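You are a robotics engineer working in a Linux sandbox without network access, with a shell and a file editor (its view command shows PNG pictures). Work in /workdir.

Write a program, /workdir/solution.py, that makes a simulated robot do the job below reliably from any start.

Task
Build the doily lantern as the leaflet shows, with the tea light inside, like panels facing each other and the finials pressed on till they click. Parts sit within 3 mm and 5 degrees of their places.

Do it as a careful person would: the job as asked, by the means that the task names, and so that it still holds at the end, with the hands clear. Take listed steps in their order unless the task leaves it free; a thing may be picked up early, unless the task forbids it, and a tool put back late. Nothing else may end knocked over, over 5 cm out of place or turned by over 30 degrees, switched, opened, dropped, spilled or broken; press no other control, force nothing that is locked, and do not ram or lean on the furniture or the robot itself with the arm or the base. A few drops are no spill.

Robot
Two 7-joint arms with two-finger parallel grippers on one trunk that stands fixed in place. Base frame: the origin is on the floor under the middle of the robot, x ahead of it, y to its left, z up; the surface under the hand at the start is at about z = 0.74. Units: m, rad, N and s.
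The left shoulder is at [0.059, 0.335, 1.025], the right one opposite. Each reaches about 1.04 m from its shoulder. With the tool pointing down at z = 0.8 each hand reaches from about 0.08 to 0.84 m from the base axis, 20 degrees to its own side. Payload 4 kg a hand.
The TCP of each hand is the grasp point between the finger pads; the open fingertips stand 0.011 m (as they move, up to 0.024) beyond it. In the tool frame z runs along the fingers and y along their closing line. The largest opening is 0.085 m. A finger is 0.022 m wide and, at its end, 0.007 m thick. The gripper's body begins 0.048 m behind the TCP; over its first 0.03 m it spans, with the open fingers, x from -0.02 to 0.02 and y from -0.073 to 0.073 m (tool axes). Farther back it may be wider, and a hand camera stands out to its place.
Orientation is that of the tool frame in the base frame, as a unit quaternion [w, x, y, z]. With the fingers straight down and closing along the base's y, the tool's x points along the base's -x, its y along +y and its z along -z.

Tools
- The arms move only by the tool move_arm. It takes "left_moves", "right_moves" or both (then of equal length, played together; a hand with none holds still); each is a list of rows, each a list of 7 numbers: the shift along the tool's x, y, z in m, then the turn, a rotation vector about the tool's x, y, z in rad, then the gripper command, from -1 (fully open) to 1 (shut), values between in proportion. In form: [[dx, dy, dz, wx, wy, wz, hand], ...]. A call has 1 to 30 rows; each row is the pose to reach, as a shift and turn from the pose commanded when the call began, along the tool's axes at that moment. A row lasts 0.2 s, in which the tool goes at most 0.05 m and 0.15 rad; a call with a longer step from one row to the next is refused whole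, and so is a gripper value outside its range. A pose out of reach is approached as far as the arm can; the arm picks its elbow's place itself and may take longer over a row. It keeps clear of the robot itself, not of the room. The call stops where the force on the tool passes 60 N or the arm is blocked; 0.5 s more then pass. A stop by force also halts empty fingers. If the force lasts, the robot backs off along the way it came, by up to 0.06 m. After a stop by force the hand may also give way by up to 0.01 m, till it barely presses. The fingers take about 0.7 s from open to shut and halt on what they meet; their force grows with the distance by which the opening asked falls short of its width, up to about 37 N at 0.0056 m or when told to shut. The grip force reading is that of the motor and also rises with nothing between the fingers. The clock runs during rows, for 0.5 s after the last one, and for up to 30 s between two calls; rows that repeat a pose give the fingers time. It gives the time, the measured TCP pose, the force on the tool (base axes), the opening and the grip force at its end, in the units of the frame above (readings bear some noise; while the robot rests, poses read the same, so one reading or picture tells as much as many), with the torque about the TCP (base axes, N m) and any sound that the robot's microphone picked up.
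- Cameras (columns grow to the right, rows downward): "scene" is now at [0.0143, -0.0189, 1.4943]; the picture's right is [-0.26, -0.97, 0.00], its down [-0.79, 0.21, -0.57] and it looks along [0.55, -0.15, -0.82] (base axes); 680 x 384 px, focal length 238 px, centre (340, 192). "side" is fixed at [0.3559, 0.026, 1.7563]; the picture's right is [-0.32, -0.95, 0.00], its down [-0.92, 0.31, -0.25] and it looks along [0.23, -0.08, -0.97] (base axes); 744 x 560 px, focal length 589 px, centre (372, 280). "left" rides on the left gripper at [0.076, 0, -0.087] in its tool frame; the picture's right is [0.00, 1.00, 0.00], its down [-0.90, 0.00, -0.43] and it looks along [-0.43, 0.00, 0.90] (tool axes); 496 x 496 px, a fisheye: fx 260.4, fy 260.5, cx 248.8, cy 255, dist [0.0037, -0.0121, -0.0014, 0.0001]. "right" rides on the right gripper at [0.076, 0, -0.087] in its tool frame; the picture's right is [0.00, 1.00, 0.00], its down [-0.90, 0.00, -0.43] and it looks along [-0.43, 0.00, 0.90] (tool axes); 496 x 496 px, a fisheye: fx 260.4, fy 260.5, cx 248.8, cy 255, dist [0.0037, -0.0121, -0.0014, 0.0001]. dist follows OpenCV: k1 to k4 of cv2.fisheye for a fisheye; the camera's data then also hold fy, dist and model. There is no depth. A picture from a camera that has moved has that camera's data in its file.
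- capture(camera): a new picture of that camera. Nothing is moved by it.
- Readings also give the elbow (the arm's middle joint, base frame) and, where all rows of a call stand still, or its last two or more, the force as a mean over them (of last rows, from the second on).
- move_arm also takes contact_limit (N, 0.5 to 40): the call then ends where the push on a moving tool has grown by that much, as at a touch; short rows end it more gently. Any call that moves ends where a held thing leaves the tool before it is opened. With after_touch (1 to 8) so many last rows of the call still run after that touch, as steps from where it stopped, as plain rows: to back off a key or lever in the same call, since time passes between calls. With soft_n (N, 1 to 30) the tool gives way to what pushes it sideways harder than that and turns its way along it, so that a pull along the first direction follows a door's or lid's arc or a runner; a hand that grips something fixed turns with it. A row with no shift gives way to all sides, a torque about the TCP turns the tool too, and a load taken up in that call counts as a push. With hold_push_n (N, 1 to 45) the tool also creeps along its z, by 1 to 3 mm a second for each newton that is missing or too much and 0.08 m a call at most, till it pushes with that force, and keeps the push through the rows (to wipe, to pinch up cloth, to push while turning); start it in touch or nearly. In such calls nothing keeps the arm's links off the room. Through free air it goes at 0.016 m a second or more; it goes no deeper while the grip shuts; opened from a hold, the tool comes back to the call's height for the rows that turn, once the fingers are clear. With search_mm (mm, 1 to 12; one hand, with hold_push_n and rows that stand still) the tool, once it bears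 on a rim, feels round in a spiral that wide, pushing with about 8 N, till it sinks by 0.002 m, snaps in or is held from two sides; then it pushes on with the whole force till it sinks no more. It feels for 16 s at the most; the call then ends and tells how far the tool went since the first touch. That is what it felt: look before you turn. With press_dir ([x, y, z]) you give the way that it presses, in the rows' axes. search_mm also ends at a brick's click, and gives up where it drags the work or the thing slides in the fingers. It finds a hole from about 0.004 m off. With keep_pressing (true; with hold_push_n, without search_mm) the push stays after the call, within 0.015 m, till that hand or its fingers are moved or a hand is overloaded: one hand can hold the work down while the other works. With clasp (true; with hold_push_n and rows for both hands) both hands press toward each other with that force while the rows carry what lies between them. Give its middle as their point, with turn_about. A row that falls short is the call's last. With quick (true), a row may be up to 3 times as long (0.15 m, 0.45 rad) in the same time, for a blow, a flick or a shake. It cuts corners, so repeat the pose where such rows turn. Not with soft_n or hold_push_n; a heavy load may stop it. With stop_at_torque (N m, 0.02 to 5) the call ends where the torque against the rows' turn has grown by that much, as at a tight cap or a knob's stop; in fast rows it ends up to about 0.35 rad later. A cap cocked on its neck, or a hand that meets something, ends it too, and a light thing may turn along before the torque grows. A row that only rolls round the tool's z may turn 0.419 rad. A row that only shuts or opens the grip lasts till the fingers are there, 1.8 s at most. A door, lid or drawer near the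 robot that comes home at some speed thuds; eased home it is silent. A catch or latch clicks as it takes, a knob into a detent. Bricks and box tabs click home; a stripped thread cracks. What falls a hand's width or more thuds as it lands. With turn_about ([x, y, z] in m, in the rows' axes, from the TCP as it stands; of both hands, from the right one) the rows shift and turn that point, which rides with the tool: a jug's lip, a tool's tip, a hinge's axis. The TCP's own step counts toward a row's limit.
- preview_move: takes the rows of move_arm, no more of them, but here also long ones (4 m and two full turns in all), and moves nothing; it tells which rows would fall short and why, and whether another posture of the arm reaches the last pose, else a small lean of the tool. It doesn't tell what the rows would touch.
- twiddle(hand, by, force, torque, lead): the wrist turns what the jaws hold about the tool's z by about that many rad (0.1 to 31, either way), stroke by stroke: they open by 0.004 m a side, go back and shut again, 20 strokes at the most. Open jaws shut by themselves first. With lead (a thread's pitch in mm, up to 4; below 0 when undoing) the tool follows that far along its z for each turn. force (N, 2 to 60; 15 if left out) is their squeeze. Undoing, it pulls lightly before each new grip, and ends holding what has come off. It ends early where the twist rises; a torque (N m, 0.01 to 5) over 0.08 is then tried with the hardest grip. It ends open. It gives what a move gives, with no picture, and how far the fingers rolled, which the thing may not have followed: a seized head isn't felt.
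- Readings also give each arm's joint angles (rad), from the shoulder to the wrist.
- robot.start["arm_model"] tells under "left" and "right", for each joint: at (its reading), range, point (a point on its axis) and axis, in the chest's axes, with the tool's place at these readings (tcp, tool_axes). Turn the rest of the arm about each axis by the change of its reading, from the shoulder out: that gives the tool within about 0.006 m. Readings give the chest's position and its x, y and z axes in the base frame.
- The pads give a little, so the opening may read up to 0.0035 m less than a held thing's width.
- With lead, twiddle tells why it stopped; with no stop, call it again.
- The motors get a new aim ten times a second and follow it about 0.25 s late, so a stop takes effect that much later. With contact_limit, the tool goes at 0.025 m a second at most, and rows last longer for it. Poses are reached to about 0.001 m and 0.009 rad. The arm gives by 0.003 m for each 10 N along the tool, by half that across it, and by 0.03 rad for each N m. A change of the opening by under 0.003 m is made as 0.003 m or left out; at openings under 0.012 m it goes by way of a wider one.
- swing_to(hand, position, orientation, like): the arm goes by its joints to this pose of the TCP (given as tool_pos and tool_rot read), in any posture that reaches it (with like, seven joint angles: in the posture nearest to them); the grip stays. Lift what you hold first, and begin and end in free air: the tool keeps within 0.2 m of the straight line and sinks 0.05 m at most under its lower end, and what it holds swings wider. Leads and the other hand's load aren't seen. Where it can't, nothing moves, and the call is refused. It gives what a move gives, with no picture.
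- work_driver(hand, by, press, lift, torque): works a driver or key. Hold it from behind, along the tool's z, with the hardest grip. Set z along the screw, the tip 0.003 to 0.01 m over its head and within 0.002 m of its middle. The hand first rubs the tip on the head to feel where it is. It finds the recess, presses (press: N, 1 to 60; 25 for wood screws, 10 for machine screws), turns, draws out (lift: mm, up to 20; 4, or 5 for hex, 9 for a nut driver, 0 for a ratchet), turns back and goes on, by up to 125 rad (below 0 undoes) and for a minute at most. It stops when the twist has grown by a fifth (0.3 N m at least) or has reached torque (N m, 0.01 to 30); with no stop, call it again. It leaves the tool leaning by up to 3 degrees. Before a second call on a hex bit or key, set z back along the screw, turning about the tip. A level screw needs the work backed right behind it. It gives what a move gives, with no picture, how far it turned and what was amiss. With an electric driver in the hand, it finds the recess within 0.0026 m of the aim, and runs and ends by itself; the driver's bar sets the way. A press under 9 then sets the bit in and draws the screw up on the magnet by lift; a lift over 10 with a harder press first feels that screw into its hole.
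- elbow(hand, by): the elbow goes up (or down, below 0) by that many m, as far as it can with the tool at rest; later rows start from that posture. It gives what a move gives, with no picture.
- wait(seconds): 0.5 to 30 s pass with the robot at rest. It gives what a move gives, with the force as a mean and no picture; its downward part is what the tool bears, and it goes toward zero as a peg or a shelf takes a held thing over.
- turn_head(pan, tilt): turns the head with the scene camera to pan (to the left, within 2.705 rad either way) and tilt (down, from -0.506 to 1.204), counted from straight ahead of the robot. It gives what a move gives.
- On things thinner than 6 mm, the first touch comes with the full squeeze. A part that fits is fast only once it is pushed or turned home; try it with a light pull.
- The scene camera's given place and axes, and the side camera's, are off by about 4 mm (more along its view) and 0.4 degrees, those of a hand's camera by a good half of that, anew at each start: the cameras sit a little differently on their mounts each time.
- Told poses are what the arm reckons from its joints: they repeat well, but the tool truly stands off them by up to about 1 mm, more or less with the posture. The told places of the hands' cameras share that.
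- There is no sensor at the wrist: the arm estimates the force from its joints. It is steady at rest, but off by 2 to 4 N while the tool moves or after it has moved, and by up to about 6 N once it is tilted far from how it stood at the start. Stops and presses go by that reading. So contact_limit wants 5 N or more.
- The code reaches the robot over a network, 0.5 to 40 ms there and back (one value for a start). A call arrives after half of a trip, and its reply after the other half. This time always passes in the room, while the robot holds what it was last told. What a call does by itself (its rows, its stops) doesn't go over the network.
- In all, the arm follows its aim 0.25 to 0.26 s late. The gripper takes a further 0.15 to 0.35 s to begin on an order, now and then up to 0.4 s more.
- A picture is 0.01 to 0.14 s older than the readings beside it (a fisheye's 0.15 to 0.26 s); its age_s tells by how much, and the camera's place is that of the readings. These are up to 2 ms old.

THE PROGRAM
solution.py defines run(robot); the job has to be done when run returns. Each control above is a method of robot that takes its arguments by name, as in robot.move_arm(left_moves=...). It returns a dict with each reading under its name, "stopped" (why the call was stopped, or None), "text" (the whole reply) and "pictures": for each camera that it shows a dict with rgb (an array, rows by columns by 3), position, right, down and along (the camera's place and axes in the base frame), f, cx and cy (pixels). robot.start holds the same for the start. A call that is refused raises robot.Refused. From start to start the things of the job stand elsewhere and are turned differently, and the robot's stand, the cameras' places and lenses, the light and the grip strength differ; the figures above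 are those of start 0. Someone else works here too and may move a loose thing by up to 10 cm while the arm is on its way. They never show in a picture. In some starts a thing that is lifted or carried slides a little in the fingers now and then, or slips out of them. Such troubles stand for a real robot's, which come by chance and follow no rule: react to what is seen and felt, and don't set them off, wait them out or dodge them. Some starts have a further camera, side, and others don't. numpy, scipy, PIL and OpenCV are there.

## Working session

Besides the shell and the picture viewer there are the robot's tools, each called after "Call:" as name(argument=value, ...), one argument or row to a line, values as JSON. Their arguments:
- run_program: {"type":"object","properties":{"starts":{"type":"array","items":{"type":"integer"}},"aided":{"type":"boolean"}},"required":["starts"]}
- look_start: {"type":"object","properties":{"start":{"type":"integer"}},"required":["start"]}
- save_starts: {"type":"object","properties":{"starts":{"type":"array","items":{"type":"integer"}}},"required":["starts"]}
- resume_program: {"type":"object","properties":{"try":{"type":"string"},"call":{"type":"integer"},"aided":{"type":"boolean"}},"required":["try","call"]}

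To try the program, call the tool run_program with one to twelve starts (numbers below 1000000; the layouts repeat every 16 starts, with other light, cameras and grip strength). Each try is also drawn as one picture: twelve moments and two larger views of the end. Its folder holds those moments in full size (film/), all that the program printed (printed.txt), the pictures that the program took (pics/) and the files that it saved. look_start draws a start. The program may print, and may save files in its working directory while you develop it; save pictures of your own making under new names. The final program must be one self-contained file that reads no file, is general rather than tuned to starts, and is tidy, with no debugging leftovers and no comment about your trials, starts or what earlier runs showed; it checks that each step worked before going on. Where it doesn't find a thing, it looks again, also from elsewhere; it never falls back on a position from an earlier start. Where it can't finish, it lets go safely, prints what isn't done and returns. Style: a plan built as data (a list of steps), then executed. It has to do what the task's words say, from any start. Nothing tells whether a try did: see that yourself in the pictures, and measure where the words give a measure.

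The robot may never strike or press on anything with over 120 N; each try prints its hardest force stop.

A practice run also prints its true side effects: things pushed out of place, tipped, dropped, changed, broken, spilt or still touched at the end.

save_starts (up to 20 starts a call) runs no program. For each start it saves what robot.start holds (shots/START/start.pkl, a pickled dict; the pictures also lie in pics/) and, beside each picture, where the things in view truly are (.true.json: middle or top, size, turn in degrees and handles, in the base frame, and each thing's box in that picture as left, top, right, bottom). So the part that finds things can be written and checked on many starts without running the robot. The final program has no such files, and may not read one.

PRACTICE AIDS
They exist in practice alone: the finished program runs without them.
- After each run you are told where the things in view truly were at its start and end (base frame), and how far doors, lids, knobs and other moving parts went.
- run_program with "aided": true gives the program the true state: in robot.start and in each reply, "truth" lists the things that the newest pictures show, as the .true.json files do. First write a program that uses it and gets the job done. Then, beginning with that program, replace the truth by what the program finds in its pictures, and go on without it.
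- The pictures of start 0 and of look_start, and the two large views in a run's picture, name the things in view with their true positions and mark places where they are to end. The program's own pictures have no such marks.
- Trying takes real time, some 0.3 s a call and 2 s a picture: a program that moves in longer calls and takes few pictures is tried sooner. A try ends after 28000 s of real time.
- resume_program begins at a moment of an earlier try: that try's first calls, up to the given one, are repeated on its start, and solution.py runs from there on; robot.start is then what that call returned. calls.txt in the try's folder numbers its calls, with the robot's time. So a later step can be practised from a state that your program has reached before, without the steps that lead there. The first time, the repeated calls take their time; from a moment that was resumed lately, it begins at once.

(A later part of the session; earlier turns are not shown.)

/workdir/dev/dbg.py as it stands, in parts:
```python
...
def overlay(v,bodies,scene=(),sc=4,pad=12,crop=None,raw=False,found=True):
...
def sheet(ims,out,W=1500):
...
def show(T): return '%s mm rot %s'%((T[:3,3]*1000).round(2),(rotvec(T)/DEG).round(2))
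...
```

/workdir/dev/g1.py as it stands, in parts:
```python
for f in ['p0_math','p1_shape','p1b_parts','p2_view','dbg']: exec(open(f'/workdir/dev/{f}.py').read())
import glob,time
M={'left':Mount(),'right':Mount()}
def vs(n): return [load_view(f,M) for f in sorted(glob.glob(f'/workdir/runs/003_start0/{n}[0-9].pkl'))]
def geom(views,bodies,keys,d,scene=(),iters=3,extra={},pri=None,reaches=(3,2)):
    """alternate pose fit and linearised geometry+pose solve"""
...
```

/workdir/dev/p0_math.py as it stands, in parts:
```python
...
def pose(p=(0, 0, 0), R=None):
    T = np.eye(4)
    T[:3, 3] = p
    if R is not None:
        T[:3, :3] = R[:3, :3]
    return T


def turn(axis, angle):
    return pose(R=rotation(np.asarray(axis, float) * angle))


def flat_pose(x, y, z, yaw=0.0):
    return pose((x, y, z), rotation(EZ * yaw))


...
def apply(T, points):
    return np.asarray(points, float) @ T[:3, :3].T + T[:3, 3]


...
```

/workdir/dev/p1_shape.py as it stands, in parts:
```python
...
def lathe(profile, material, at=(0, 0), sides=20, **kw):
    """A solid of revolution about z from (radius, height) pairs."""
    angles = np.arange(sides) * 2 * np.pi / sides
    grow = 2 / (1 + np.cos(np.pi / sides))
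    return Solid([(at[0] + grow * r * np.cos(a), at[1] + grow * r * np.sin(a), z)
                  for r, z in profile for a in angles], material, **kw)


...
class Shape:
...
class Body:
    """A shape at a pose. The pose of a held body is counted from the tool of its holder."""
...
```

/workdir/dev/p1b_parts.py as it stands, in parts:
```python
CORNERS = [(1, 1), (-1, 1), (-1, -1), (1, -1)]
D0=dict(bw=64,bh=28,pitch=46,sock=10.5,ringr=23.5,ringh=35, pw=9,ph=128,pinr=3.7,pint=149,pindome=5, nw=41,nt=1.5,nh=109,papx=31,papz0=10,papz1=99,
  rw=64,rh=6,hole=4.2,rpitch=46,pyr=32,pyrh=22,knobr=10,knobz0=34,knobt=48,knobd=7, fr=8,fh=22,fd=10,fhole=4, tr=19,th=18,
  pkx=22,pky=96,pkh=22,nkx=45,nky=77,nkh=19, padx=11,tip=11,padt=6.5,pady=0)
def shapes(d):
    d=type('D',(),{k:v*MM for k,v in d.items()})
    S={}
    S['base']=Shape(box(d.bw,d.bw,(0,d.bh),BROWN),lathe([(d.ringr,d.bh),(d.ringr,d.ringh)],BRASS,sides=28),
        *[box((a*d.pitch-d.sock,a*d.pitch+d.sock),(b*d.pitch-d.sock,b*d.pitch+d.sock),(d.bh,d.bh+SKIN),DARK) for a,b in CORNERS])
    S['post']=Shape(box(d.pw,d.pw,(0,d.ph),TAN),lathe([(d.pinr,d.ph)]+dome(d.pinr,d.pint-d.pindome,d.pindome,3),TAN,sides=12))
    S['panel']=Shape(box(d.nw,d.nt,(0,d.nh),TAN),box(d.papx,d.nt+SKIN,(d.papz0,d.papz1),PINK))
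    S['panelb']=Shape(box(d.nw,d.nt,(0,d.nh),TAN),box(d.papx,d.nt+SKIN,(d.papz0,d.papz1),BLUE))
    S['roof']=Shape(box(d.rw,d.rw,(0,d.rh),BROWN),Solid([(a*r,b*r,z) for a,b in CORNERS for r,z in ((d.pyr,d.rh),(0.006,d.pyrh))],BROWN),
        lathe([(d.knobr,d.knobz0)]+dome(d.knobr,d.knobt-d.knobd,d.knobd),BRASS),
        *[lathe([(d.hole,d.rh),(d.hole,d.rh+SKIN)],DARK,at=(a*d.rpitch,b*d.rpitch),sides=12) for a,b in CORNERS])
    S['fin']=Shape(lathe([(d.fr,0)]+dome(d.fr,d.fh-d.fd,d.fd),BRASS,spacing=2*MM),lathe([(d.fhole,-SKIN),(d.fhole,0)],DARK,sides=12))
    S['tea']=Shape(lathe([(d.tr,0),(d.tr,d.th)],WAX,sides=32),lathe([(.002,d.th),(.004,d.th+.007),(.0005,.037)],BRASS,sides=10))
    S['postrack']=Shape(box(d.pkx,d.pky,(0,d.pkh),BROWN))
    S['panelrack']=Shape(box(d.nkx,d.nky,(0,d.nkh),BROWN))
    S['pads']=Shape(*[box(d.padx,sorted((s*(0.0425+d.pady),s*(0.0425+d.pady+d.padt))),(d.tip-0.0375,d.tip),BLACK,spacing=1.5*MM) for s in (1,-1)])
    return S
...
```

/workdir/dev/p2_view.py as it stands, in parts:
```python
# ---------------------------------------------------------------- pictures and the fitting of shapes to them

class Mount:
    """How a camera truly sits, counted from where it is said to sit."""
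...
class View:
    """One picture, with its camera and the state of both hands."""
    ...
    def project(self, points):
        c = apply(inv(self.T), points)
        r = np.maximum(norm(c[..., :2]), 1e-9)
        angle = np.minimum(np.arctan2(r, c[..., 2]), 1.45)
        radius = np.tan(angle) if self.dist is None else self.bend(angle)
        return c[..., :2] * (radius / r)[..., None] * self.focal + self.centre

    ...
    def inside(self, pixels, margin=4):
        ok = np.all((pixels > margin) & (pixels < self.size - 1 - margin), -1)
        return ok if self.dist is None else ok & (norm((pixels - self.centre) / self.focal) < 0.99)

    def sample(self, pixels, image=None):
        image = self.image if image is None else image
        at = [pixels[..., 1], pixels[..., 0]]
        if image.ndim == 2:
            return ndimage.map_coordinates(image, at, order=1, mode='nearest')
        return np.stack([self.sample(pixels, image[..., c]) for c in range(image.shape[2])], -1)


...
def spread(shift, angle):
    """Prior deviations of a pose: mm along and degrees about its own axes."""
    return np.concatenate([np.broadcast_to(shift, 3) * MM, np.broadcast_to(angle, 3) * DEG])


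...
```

View /tmp/m.png

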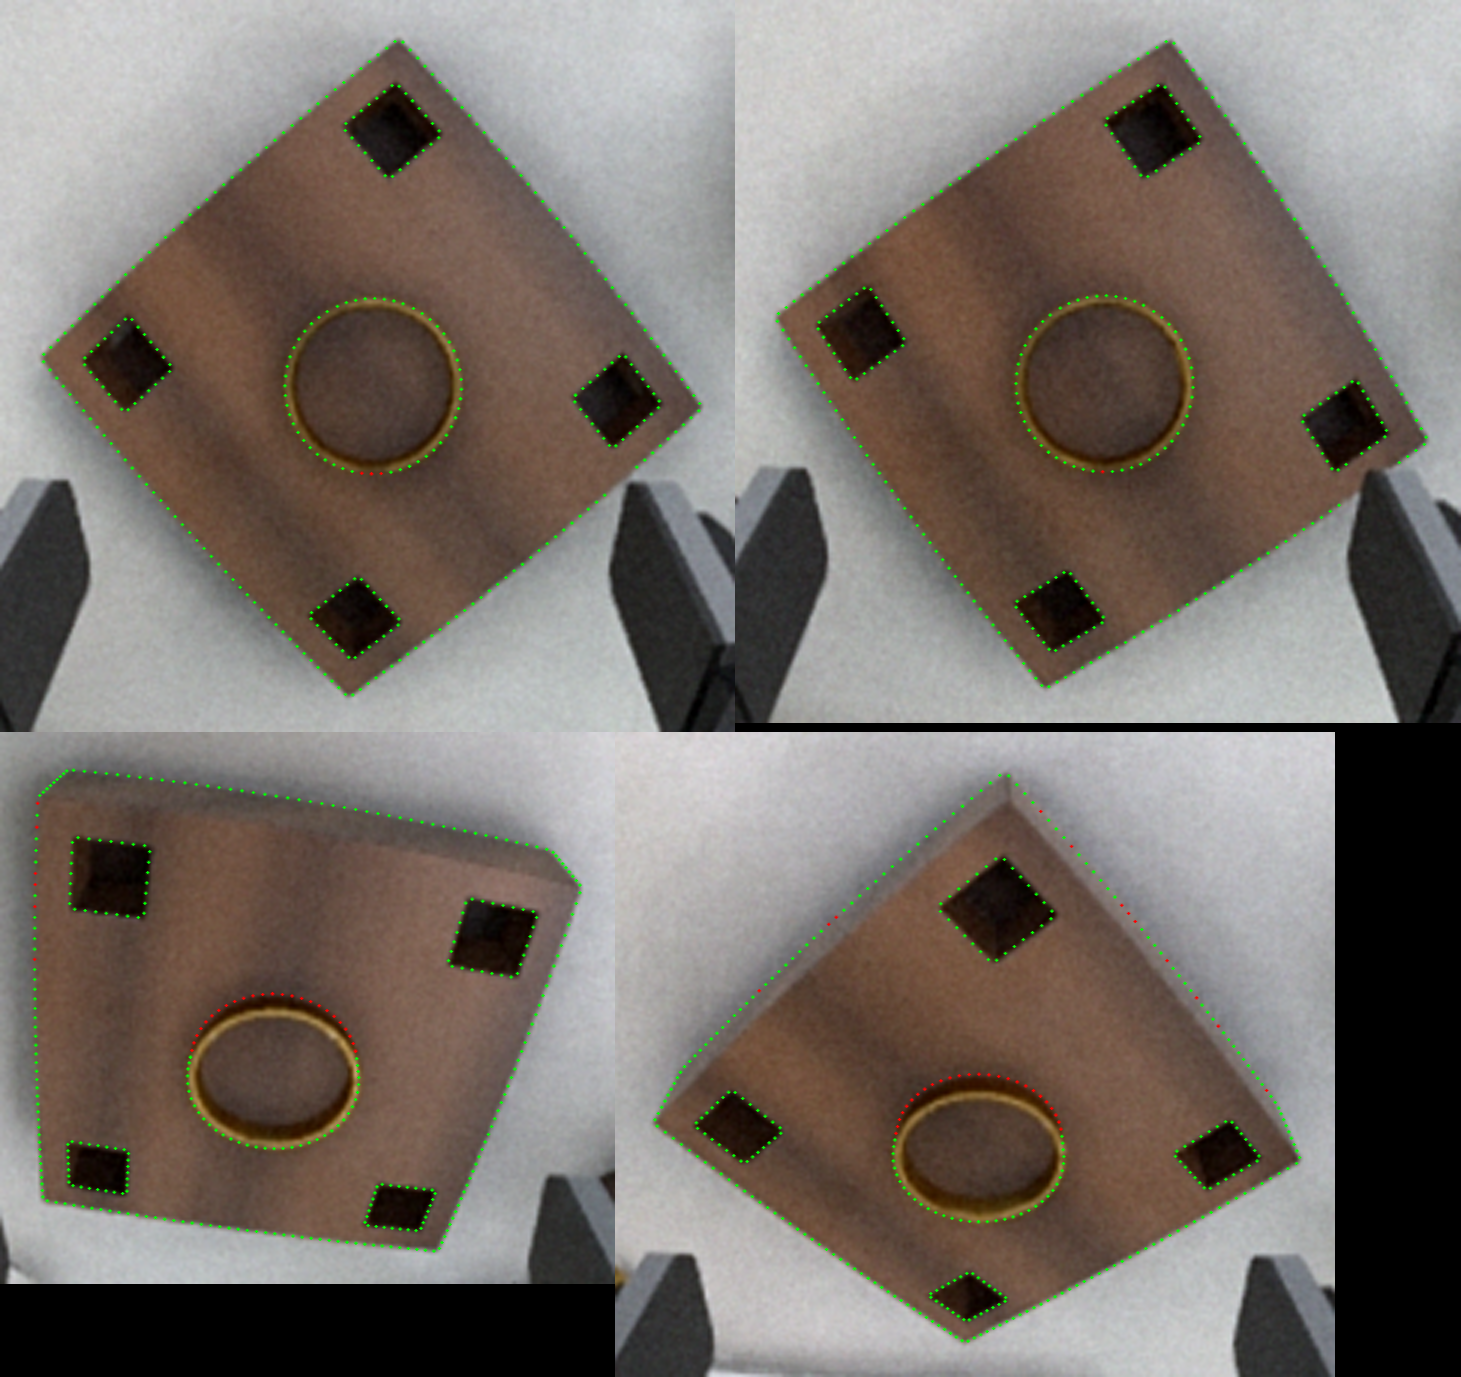

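```bash
cd /workdir; cat > /tmp/a.py <<'EOF'
exec(open('/workdir/dev/g1.py').read())
d=dict(D0); d.update(bh=26,sock=9.2,ringr=21.9,ringh=35); S=shapes(d)
V=vs('base'); b=Body('base',S['base'],flat_pose(.626,-.103,.74,41*DEG))
for v in V:
    q=fit([v],{v:spread(10,3)},[],anchors=[b],reaches=(10,6,4,2.5,2,2))
    c=apply(inv(v.T),[.626,-.103,.766])-apply(inv(v.told),[.626,-.103,.766])
    print(show(v.offset),'centre err',(c*1000).round(2),q[b])
geom(V,[b],['bh','pitch','sock','ringr','ringh'],d,extra={v:spread(5,2) for v in V},iters=4,pri={'base':spread(.001,.001)})
for v in V:
    c=apply(inv(v.T),[.626,-.103,.766])-apply(inv(v.told),[.626,-.103,.766])
    print(show(v.offset),'centre err',(c*1000).round(2))
EOF
python3 /tmp/a.py
```

```text
[5.43 0.12 3.85] mm rot [ 0.18 -0.08 -0.15] centre err [-5.16  0.51 -3.87] (np.float64(0.9911242603550295), 338)
[5.16 0.44 4.37] mm rot [ 0.18  0.05 -0.14] centre err [-5.34  0.19 -4.39] (np.float64(1.0), 335)
[ 4.66 -0.21  4.72] mm rot [ 0.08  0.13 -0.19] centre err [-5.14  0.49 -4.73] (np.float64(0.8961748633879781), 366)
[ 2.96 -2.88 -5.11] mm rot [-0.02  0.23 -0.08] centre err [-3.82  2.8   5.1 ] (np.float64(0.6366120218579235), 366)
[ 3.59 -1.32  4.13] mm rot [-0.17 -0.06 -0.25] centre err [-3.36  0.71 -4.12] (np.float64(0.9153005464480874), 366)
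[ 2.63 -1.12  5.31] mm rot [-0.3  -0.14 -0.16] centre err [-2.14  0.1  -5.3 ] (np.float64(0.961764705882353), 340)
[1.77 0.57 4.85] mm rot [-0.32  0.35 -0.  ] centre err [-2.97 -1.66 -4.87] (np.float64(0.9940828402366864), 338)
[ 3.98 -1.    4.42] mm rot [-0.08 -0.19 -0.17] centre err [-3.02  0.6  -4.42] (np.float64(0.9741100323624595), 309)
[ 4.88 -0.41  4.17] mm rot [ 0.02  0.01 -0.13] centre err [-4.94  0.51 -4.17] (np.float64(0.9467787114845938), 357)
{'bh': '26.08±0.14', 'pitch': '46.13±0.01', 'sock': '9.13±0.01', 'ringr': '21.79±0.02', 'ringh': '33.95±0.16'} med|miss| 0.114 [('base', np.float64(0.93), 3105)]
[5.42 0.17 3.7 ] mm rot [ 0.19 -0.08 -0.15] centre err [-5.15  0.48 -3.71]
[5.24 0.36 4.23] mm rot [ 0.16  0.02 -0.15] centre err [-5.34  0.18 -4.25]
[ 4.65 -0.29  4.57] mm rot [ 0.05  0.14 -0.19] centre err [-5.13  0.47 -4.57]
[ 1.05 -3.83 -5.93] mm rot [-0.2   0.61  0.01] centre err [-3.33  3.07  5.92]
[ 3.67 -1.56  3.96] mm rot [-0.23 -0.08 -0.26] centre err [-3.37  0.72 -3.95]
[ 2.62 -0.76  5.12] mm rot [-0.21 -0.13 -0.16] centre err [-2.17  0.05 -5.11]
[1.98 0.53 4.66] mm rot [-0.33  0.3  -0.02] centre err [-3.01 -1.66 -4.68]
[ 4.12 -1.71  4.25] mm rot [-0.21 -0.21 -0.18] centre err [-3.02  0.63 -4.24]
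[ 4.69 -1.56  4.16] mm rot [-0.19  0.04 -0.14] centre err [-4.9   0.59 -4.16]
```

```bash
cd /workdir; python3 - <<'EOF'
s=open('dev/p1b_parts.py').read()
s=s.replace("S['base']=Shape(box(d.bw,d.bw,(0,d.bh),BROWN),lathe([(d.ringr,d.bh),(d.ringr,d.ringh)],BRASS,sides=28),",
"S['base']=Shape(box(d.bw,d.bw,(0,d.bh-SKIN),BROWN,edged=False),box(d.bw,d.bw,(d.bh-SKIN,d.bh),BROWN),lathe([(d.ringr-SKIN,d.bh),(d.ringr-SKIN,d.ringh-SKIN)],BROWN,sides=28,edged=False),lathe([(d.ringr,d.ringh-SKIN),(d.ringr,d.ringh)],BRASS,sides=28),")
s=s.replace("sock=10.5,ringr=23.5","sock=9.15,ringr=21.8")
open('dev/p1b_parts.py','w').write(s)
EOF
cat > /tmp/a.py <<'EOF'
exec(open('/workdir/dev/g1.py').read())
d=dict(D0); S=shapes(d)
V=vs('base'); b=Body('base',S['base'],flat_pose(.626,-.103,.74,41*DEG))
print(fit(V,{b:spread((5,5,1),(.2,.2,3)),M['right']:spread(3,.3)},[],reaches=(10,6,4,2.5,2)).values())
print(show(b.T),show(M['right'].T))
geom(V,[b],['pitch','sock','ringr','ringh'],d,extra={M['right']:spread(3,.3),**{v:spread(.3,.05) for v in V}},iters=3)
print(show(b.T),show(M['right'].T))
for v in V: print(show(v.offset))
ims=[]
R=vs('roof'); r=Body('roof',S['roof'],flat_pose(.591,-.419,.74,47*DEG))
print(fit(R,{r:spread((5,5,1),(.2,.2,3))},[],reaches=(10,6,4,2.5,2)).values())
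geom(R,[r],['rh','hole','rpitch','knobr','knobz0','knobd'],d,extra={v:spread(.5,.1) for v in R},iters=5,pri={'roof':spread((5,5,.01),(.01,.01,3))}); print(show(r.T))
ims+=[overlay(v,[r],sc=3) for v in R[1:4]]
F=vs('fin'); f=Body('fin',S['fin'],flat_pose(.48,-.257,.748,160*DEG)@turn(EY,90*DEG)@pose((0,0,-.011)))
print(fit(F,{f:spread(3,(3,3,.01))},[],reaches=(10,6,4,2.5,2)).values())
geom(F,[f],['fr','fh','fd','fhole'],d,extra={v:spread(.5,.1) for v in F},iters=5,pri={'fin':spread(3,(3,3,.01))}); print(show(f.T))
ims+=[overlay(v,[f],sc=5,pad=8) for v in F]
Te=vs('tea'); t=Body('tea',S['tea'],flat_pose(.368,-.041,.74))
print(fit(Te,{t:spread((3,3,.5),.01)},[],reaches=(6,4,2.5,2)).values())
geom(Te,[t],['tr','th'],d,extra={v:spread(.5,.1) for v in Te},iters=5,pri={'tea':spread((3,3,.3),.01)}); print(show(t.T))
ims+=[overlay(v,[t],sc=4,pad=8) for v in Te]
p=Body('pads',S['pads'],np.eye(4),'right')
geom(V,[p],['padx','tip','padt','pady'],d,iters=4,pri={'pads':spread((.001,3,.001),.001)},reaches=(6,3,2)); print(show(p.T))
ims+=[overlay(V[0],[p],sc=3,pad=8)]
sheet(ims,'/tmp/m.png',1600)
EOF
python3 /tmp/a.py
```

```text
dict_values([(np.float64(0.959614010007148), 2798)])
[ 627.37 -103.75  739.57] mm rot [ 0.16 -0.06 41.16] [4.4  0.52 3.17] mm rot [-0.11 -0.11 -0.34]
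{'pitch': '46.12±0.01', 'sock': '9.12±0.01', 'ringr': '21.92±0.01', 'ringh': '35.41±0.05'} med|miss| 0.106 [('base', np.float64(0.99), 2798)]
[ 627.31 -103.62  739.07] mm rot [ 0.1  -0.21 40.91] [3.51 0.17 3.67] mm rot [-0.16  0.09 -0.04]
[ 0.49  0.09 -0.77] mm rot [ 0.01  0.04 -0.  ]
[ 0.52  0.25 -0.25] mm rot [-0.01  0.05 -0.01]
[-0.1  -0.37  0.37] mm rot [ 0.02  0.   -0.04]
[-0.54  0.2   0.1 ] mm rot [-0.03 -0.04  0.  ]
[0.04 0.07 0.2 ] mm rot [-0.03 -0.   -0.01]
[-0.28 -0.    0.51] mm rot [ 0.01 -0.04 -0.02]
[ 0.07  0.02 -0.13] mm rot [-0.    0.01  0.06]
[-0.12 -0.07  0.01] mm rot [ 0.02 -0.02  0.  ]
[-0.07 -0.18 -0.03] mm rot [ 0.01 -0.01  0.01]
dict_values([(np.float64(0.8103975535168195), 1308)])
{'rh': '6.44±0.07', 'hole': '4.54±0.02', 'rpitch': '46.15±0.02', 'knobr': '10.58±0.03', 'knobz0': '38.93±0.58', 'knobd': '4.72±0.15'} med|miss| 0.104 [('roof', np.float64(0.95), 1332)]
[ 592.41 -419.64  741.15] mm rot [ 0.11 -0.17 47.12]
dict_values([(np.float64(0.7790262172284644), 267)])
{'fr': '7.64±0.03', 'fh': '21.82±0.07', 'fd': '10.72±0.26', 'fhole': '3.76±0.09'} med|miss| 0.130 [('fin', np.float64(0.95), 264)]
[ 491.17 -260.86  746.73] mm rot [-116.41   21.    115.9 ]
dict_values([(np.float64(0.8760563380281691), 355)])
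{'tr': '19.04±0.03', 'th': '17.06±0.16'} med|miss| 0.146 [('tea', np.float64(0.89), 349)]
[368.81 -40.03 739.21] mm rot [ 0.  0. -0.]
{'padx': '10.81±0.08', 'tip': '11.31±0.10', 'padt': '6.65±0.11', 'pady': '0.27±0.04'} med|miss| 0.603 [('pads', np.float64(0.65), 918)]
[ 0.    0.12 -0.  ] mm rot [-0. -0.  0.]
```

View /tmp/m.png

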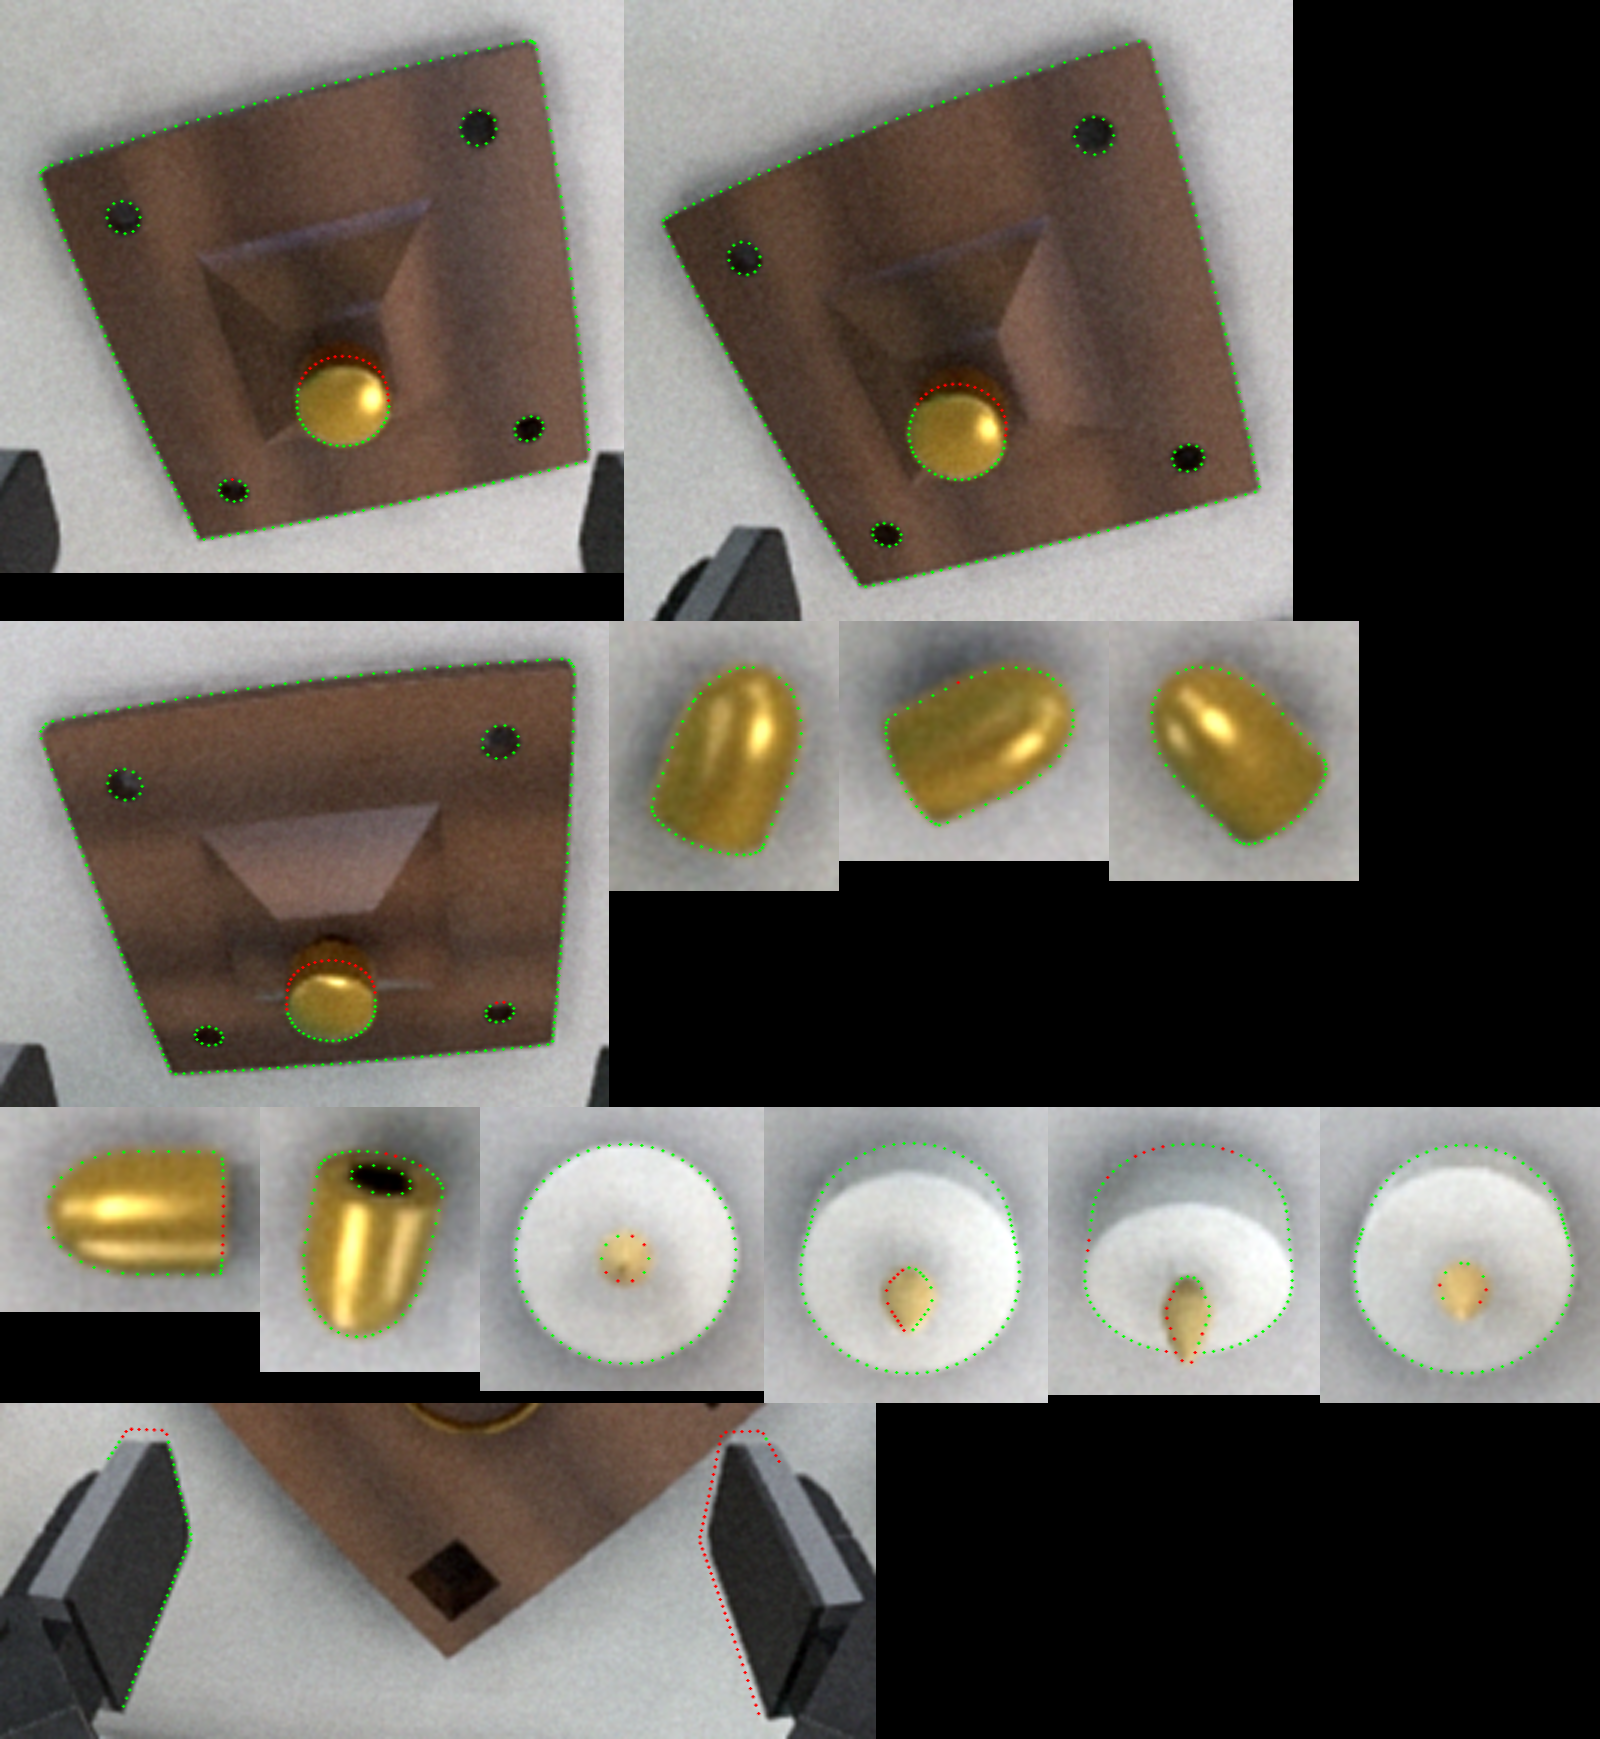

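```bash
cd /workdir; cat > /tmp/a.py <<'EOF'
exec(open('/workdir/dev/g1.py').read())
import sys
for gam in (1,1.6,2.2):
    d=dict(D0); d.update(rh=7,hole=4.5,knobr=10.4,knobz0=43,knobd=4.7,th=17); S=shapes(d); M['right'].T=np.eye(4)
    V=vs('base'); F=vs('fin')
    for v in V+F: v.image=v.image**gam
    b=Body('base',S['base'],flat_pose(.626,-.103,.74,41*DEG))
    fit(V,{b:spread((5,5,1),(.2,.2,3)),M['right']:spread(3,.3)},[],reaches=(10,6,4,2.5,2))
    geom(V,[b],['pitch','sock','ringr','ringh'],d,extra={M['right']:spread(3,.3),**{v:spread(.3,.05) for v in V}},iters=3)
    f=Body('fin',S['fin'],flat_pose(.48,-.257,.748,160*DEG)@turn(EY,90*DEG)@pose((0,0,-.011)))
    fit(F,{f:spread(3,(3,3,.01))},[],reaches=(10,6,4,2.5,2))
    geom(F,[f],['fr','fh','fd','fhole'],d,extra={v:spread(.5,.1) for v in F},iters=5,pri={'fin':spread(3,(3,3,.01))})
V=vs('post')+vs('panel'); V=[v for v in V if v.name not in('post4','post5','post6')]
P=[Body('post',S['post'],flat_pose(x,y,.745,-11*DEG)) for x,y in[(.692,.212),(.682,.165),(.673,.117),(.663,.07)]]
K=Body('postrack',S['postrack'],flat_pose(.6775,.141,.74,-11*DEG)); N=Body('panelrack',S['panelrack'],flat_pose(.558,.103,.74,-7*DEG))
Q=[Body(n,S[n],flat_pose(x,y,.799,-7*DEG)@turn(EX,4*DEG)@pose((0,0,-.0545))) for n,x,y in[('panel',.564,.157),('panel',.56,.119),('panelb',.555,.082),('panelb',.55,.044)]]
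B=P+Q+[K,N]
print(fit(V,{M['left']:spread(3,.3)},[],anchors=B,reaches=(10,6,4,2.5)).values()); print(show(M['left'].T))
geom(V,B,['pw','ph','pinr','pint','pindome','nt','nw','papx','papz0','papz1','pkx','pky','pkh','nkx','nky','nkh'],d,iters=6,reaches=(5,3,2),extra={M['left']:spread(3,.3),**{v:spread(.3,.05) for v in V}},
   pri={'post':spread((2,2,.01),(1,1,1)),'postrack':spread((3,3,.01),(.01,.01,2)),'panelrack':spread((3,3,.01),(.01,.01,2)),'panel':spread(2,2),'panelb':spread(2,2)})
print(show(M['left'].T))
for b in B: print(b.name,show(inv(K.T if b.name[:4]=='post' else N.T)@b.T))
print(show(K.T),show(N.T))
sheet([overlay(V[i],B,sc=3) for i in (1,3,5,7)],'/tmp/m.png',1700)
EOF
python3 /tmp/a.py | sed 's/np.float64//g'
```

```text
{'pitch': '46.12±0.01', 'sock': '9.12±0.01', 'ringr': '21.92±0.01', 'ringh': '35.41±0.05'} med|miss| 0.106 [('base', (0.99), 2798)]
{'fr': '7.64±0.03', 'fh': '21.82±0.07', 'fd': '10.72±0.26', 'fhole': '3.76±0.09'} med|miss| 0.130 [('fin', (0.95), 264)]
{'pitch': '46.05±0.01', 'sock': '9.29±0.01', 'ringr': '21.84±0.01', 'ringh': '35.49±0.05'} med|miss| 0.098 [('base', (0.99), 2797)]
{'fr': '7.74±0.03', 'fh': '21.94±0.07', 'fd': '10.97±0.27', 'fhole': '4.05±0.09'} med|miss| 0.148 [('fin', (0.94), 264)]
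{'pitch': '45.98±0.01', 'sock': '9.41±0.01', 'ringr': '21.77±0.01', 'ringh': '35.52±0.05'} med|miss| 0.105 [('base', (0.99), 2797)]
{'fr': '7.84±0.03', 'fh': '22.00±0.07', 'fd': '11.12±0.28', 'fhole': '4.21±0.09'} med|miss| 0.169 [('fin', (0.94), 264)]
dict_values([((0.7995079950799509), 813), ((0.7180667433831991), 869), ((0.7986270022883295), 874), ((0.8084378563283923), 877), ((0.649364406779661), 944), ((0.6838942307692307), 832), ((0.7895348837209303), 860), ((0.5649895178197065), 954), ((0.05673758865248227), 1128), ((0.9691780821917808), 876)])
[-0.95 -1.43 -0.28] mm rot [-0.55  0.32  0.22]
{'pw': '8.91±0.01', 'ph': '130.05±0.09', 'pinr': '4.16±0.03', 'pint': '149.48±0.13', 'pindome': '4.19±0.26', 'nt': '1.59±0.01', 'nw': '40.85±0.03', 'papx': '30.45±0.02', 'papz0': '10.06±0.90', 'papz1': '99.00±0.90', 'pkx': '23.03±0.17', 'pky': '96.51±0.11', 'pkh': '19.91±0.17', 'nkx': '44.87±0.03', 'nky': '77.06±0.05', 'nkh': '18.19±0.13'} med|miss| 0.130 [('post', (0.88), 773), ('post', (0.84), 878), ('post', (0.8), 848), ('post', (0.84), 886), ('panel', (0.77), 962), ('panel', (0.78), 832), ('panelb', (0.81), 876), ('panelb', (0.75), 916), ('postrack', (0.66), 1137), ('panelrack', (0.97), 876)]
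[ 0.93 -1.18 -0.36] mm rot [-0.54  0.09  0.18]
post [ 4.57 75.85  5.  ] mm rot [-0.03  0.08 -0.59]
post [ 4.56 27.66  5.  ] mm rot [-0.03  0.14 -0.57]
post [  4.39 -20.69   5.  ] mm rot [-0.1   0.2  -0.44]
post [  4.57 -68.57   5.  ] mm rot [-0.02  0.12  0.5 ]
panel [-0.15 57.69  5.04] mm rot [3.55 0.01 0.  ]
panel [-0.35 19.4   4.92] mm rot [3.49 0.18 0.01]
panelb [ -0.27 -18.75   4.92] mm rot [ 3.5   0.08 -0.03]
panelb [ -0.51 -56.79   1.68] mm rot [ 3.43  0.3  -0.02]
postrack [0. 0. 0.] mm rot [0. 0. 0.]
panelrack [0. 0. 0.] mm rot [0. 0. 0.]
[672.62 139.05 740.  ] mm rot [ -0.     0.   -11.54] [557.93 104.01 740.  ] mm rot [-0.   0.  -7.2]
```

View /tmp/m.png

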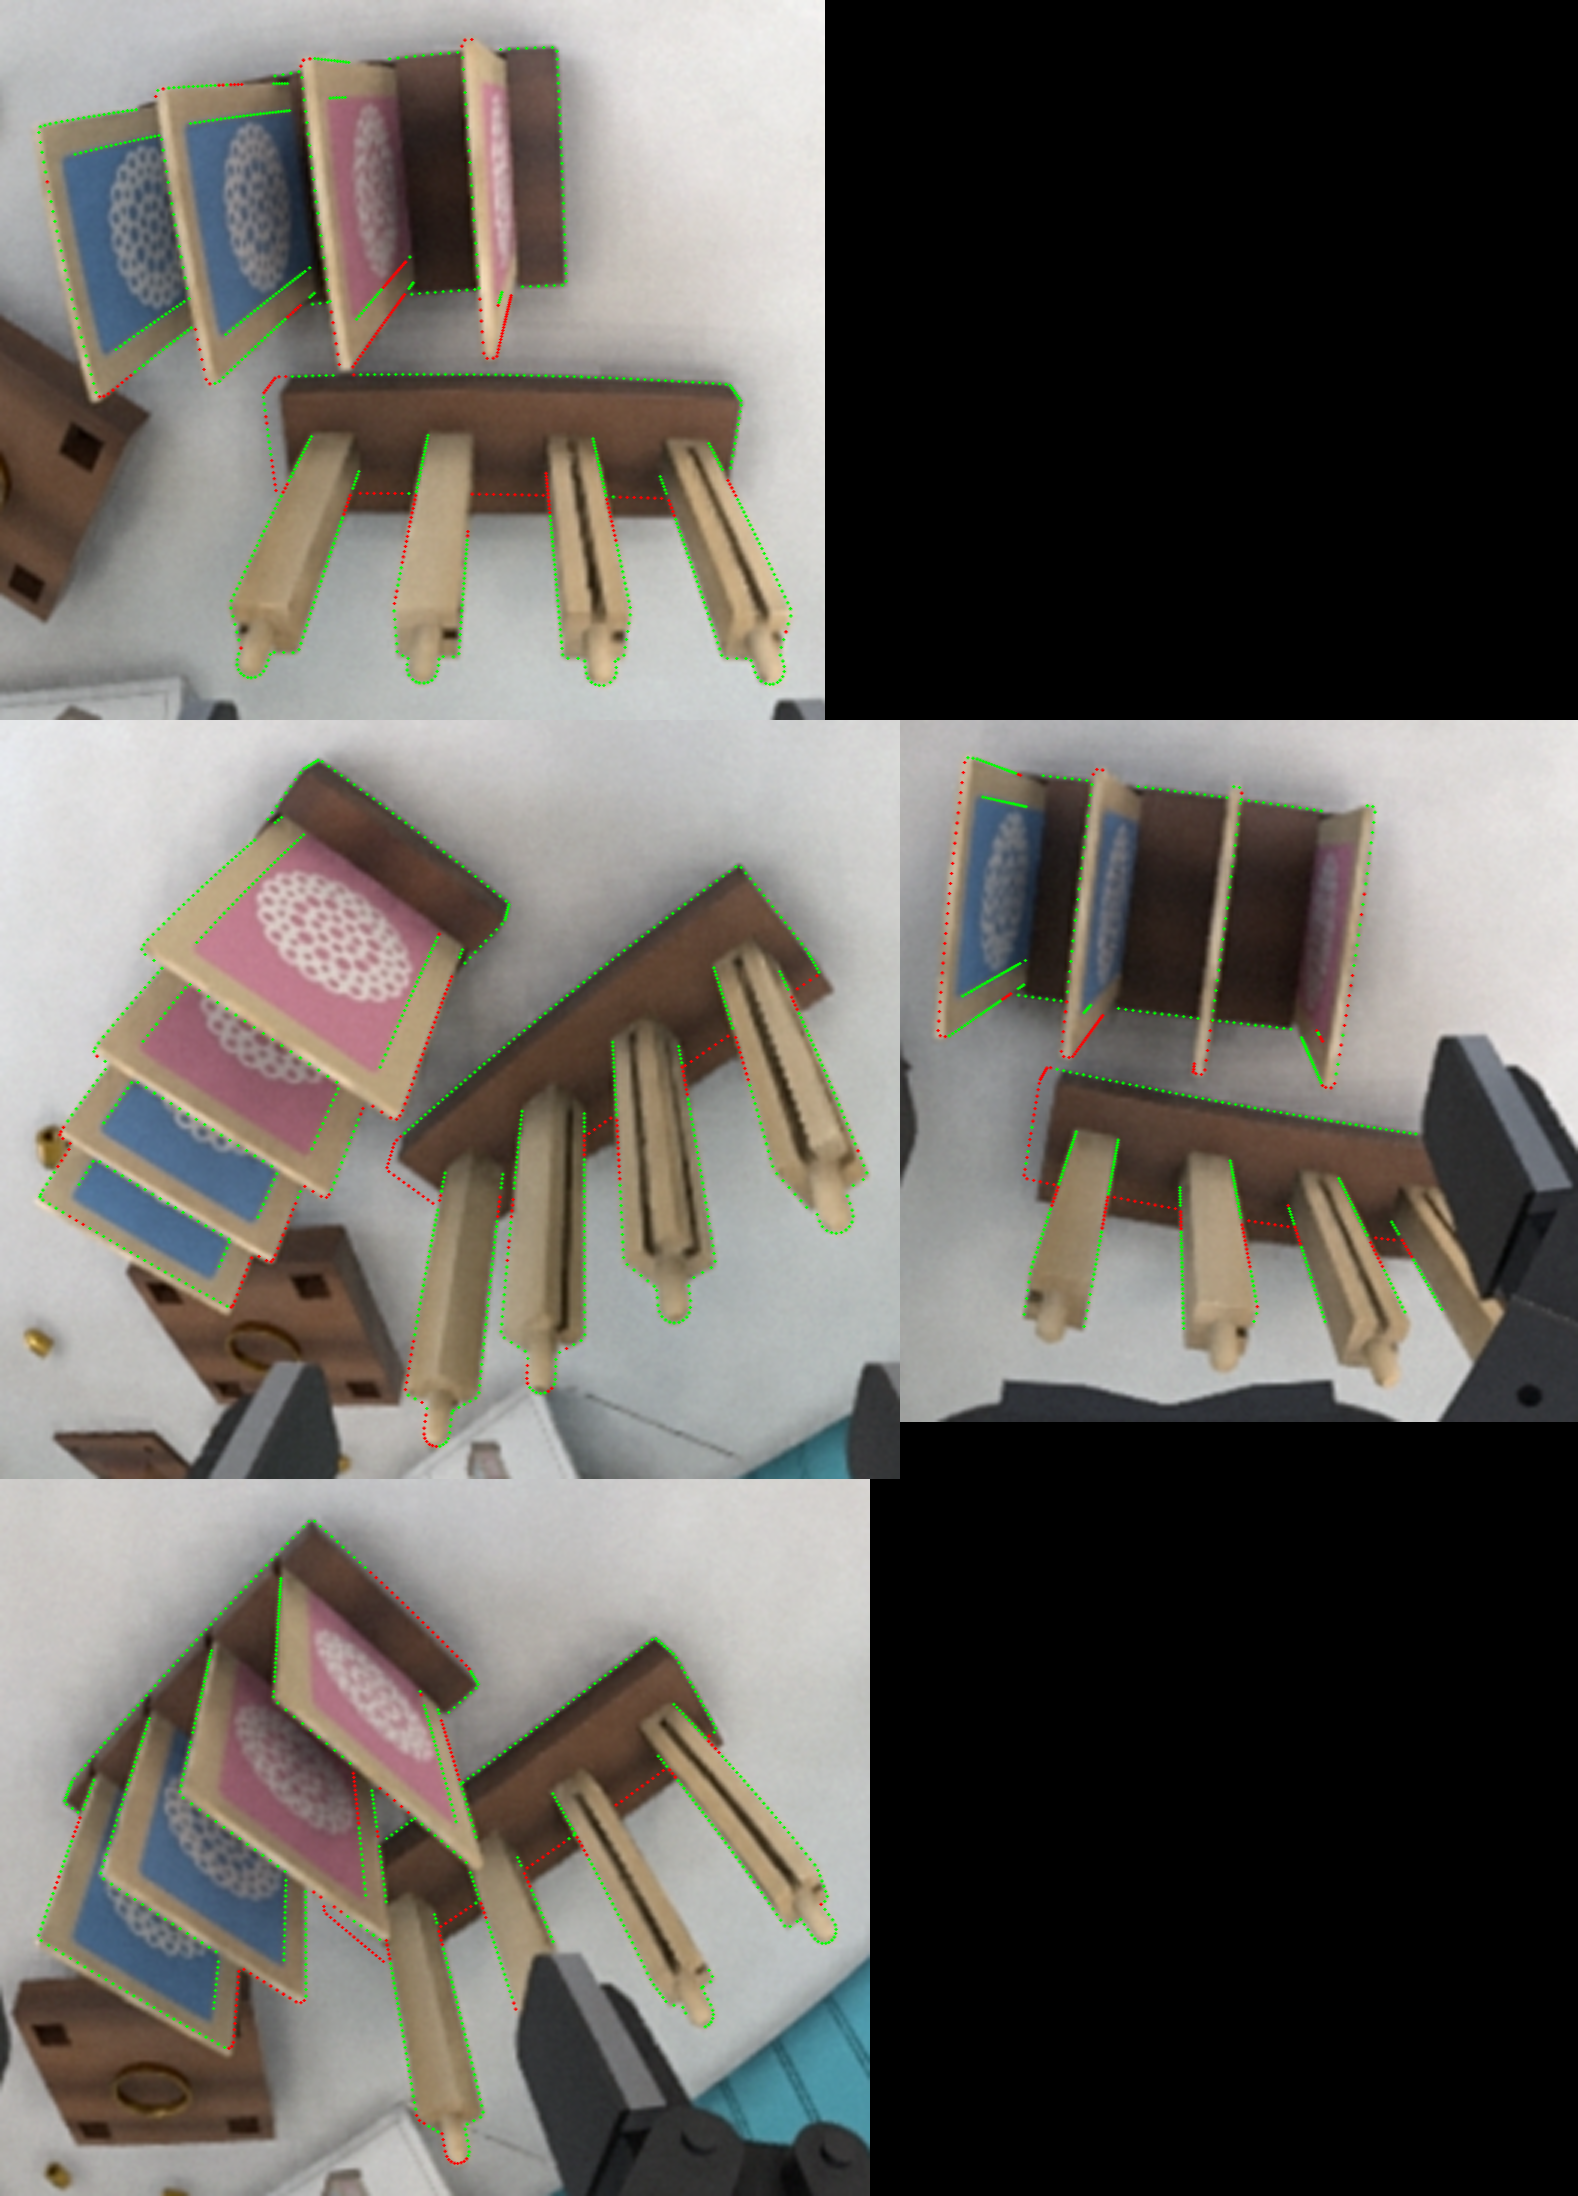

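```bash
cd /workdir
cat > /tmp/a.py <<'EOF'
for f in ['p0_math','p1_shape','p1b_parts','p2_view','dbg']: exec(open(f'/workdir/dev/{f}.py').read())
ims=[]
xs=np.arange(1.25,0.05,-.004); ys=np.arange(.7,-.9,-.004); Gd=np.stack(np.meshgrid(xs,ys,indexing='ij')+(np.full((len(xs),len(ys)),.74),),-1)
for i in range(16):
    d=pickle.load(open(f'shots/{i}/start.pkl','rb')); v=View('scene',d['pictures']['scene'],Mount(),{},{})
    px=v.project(Gd); im=(v.sample(px,v.rgb)*v.inside(px,0)[...,None]).astype(np.uint8)[:,:,::-1].copy()
    for y in(-.5,-.6,-.7,0): cv2.line(im,(int((.7-y)/.004),0),(int((.7-y)/.004),300),(0,0,255),1)
    for x in(.3,.8,.9,1.0): cv2.line(im,(0,int((1.25-x)/.004)),(400,int((1.25-x)/.004)),(0,255,255),1)
    cv2.putText(im,str(i),(5,20),0,.7,(255,255,255),2); ims.append(im); print(i,d['right_elbow'],d['left_elbow'],end=' | ')
sheet(ims,'/tmp/m.png',1620)
EOF
python3 /tmp/a.py
```

```text
0 [0.241, -0.476, 1.3761] [0.211, 0.383, 1.414] | 1 [0.2901, -0.337, 1.3769] [0.191, 0.4019, 1.4179] | 2 [0.2869, -0.32, 1.379] [0.1981, 0.356, 1.4211] | 3 [0.2517, -0.424, 1.3871] [0.2481, 0.3561, 1.4001] | 4 [0.277, -0.3411, 1.385] [0.2532, 0.397, 1.3931] | 5 [0.1507, -0.26, 1.4301] [0.198, 0.2709, 1.418] | 6 [0.2439, -0.4591, 1.3812] [0.2099, 0.2919, 1.4161] | 7 [0.2118, -0.3318, 1.4169] [0.1438, 0.3649, 1.4361] | 8 [0.2669, -0.421, 1.3802] [0.155, 0.339, 1.4351] | 9 [0.281, -0.4739, 1.353] [0.092, 0.354, 1.4439] | 10 [0.201, -0.3449, 1.4211] [0.2209, 0.4592, 1.3922] | 11 [0.278, -0.4351, 1.369] [0.2481, 0.363, 1.3999] | 12 [0.2738, -0.361, 1.386] [0.266, 0.3609, 1.391] | 13 [0.2669, -0.394, 1.386] [0.2049, 0.456, 1.399] | 14 [0.218, -0.4839, 1.3829] [0.206, 0.317, 1.4191] | 15 [0.297, -0.332, 1.3727] [0.1339, 0.335, 1.439] | 
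```

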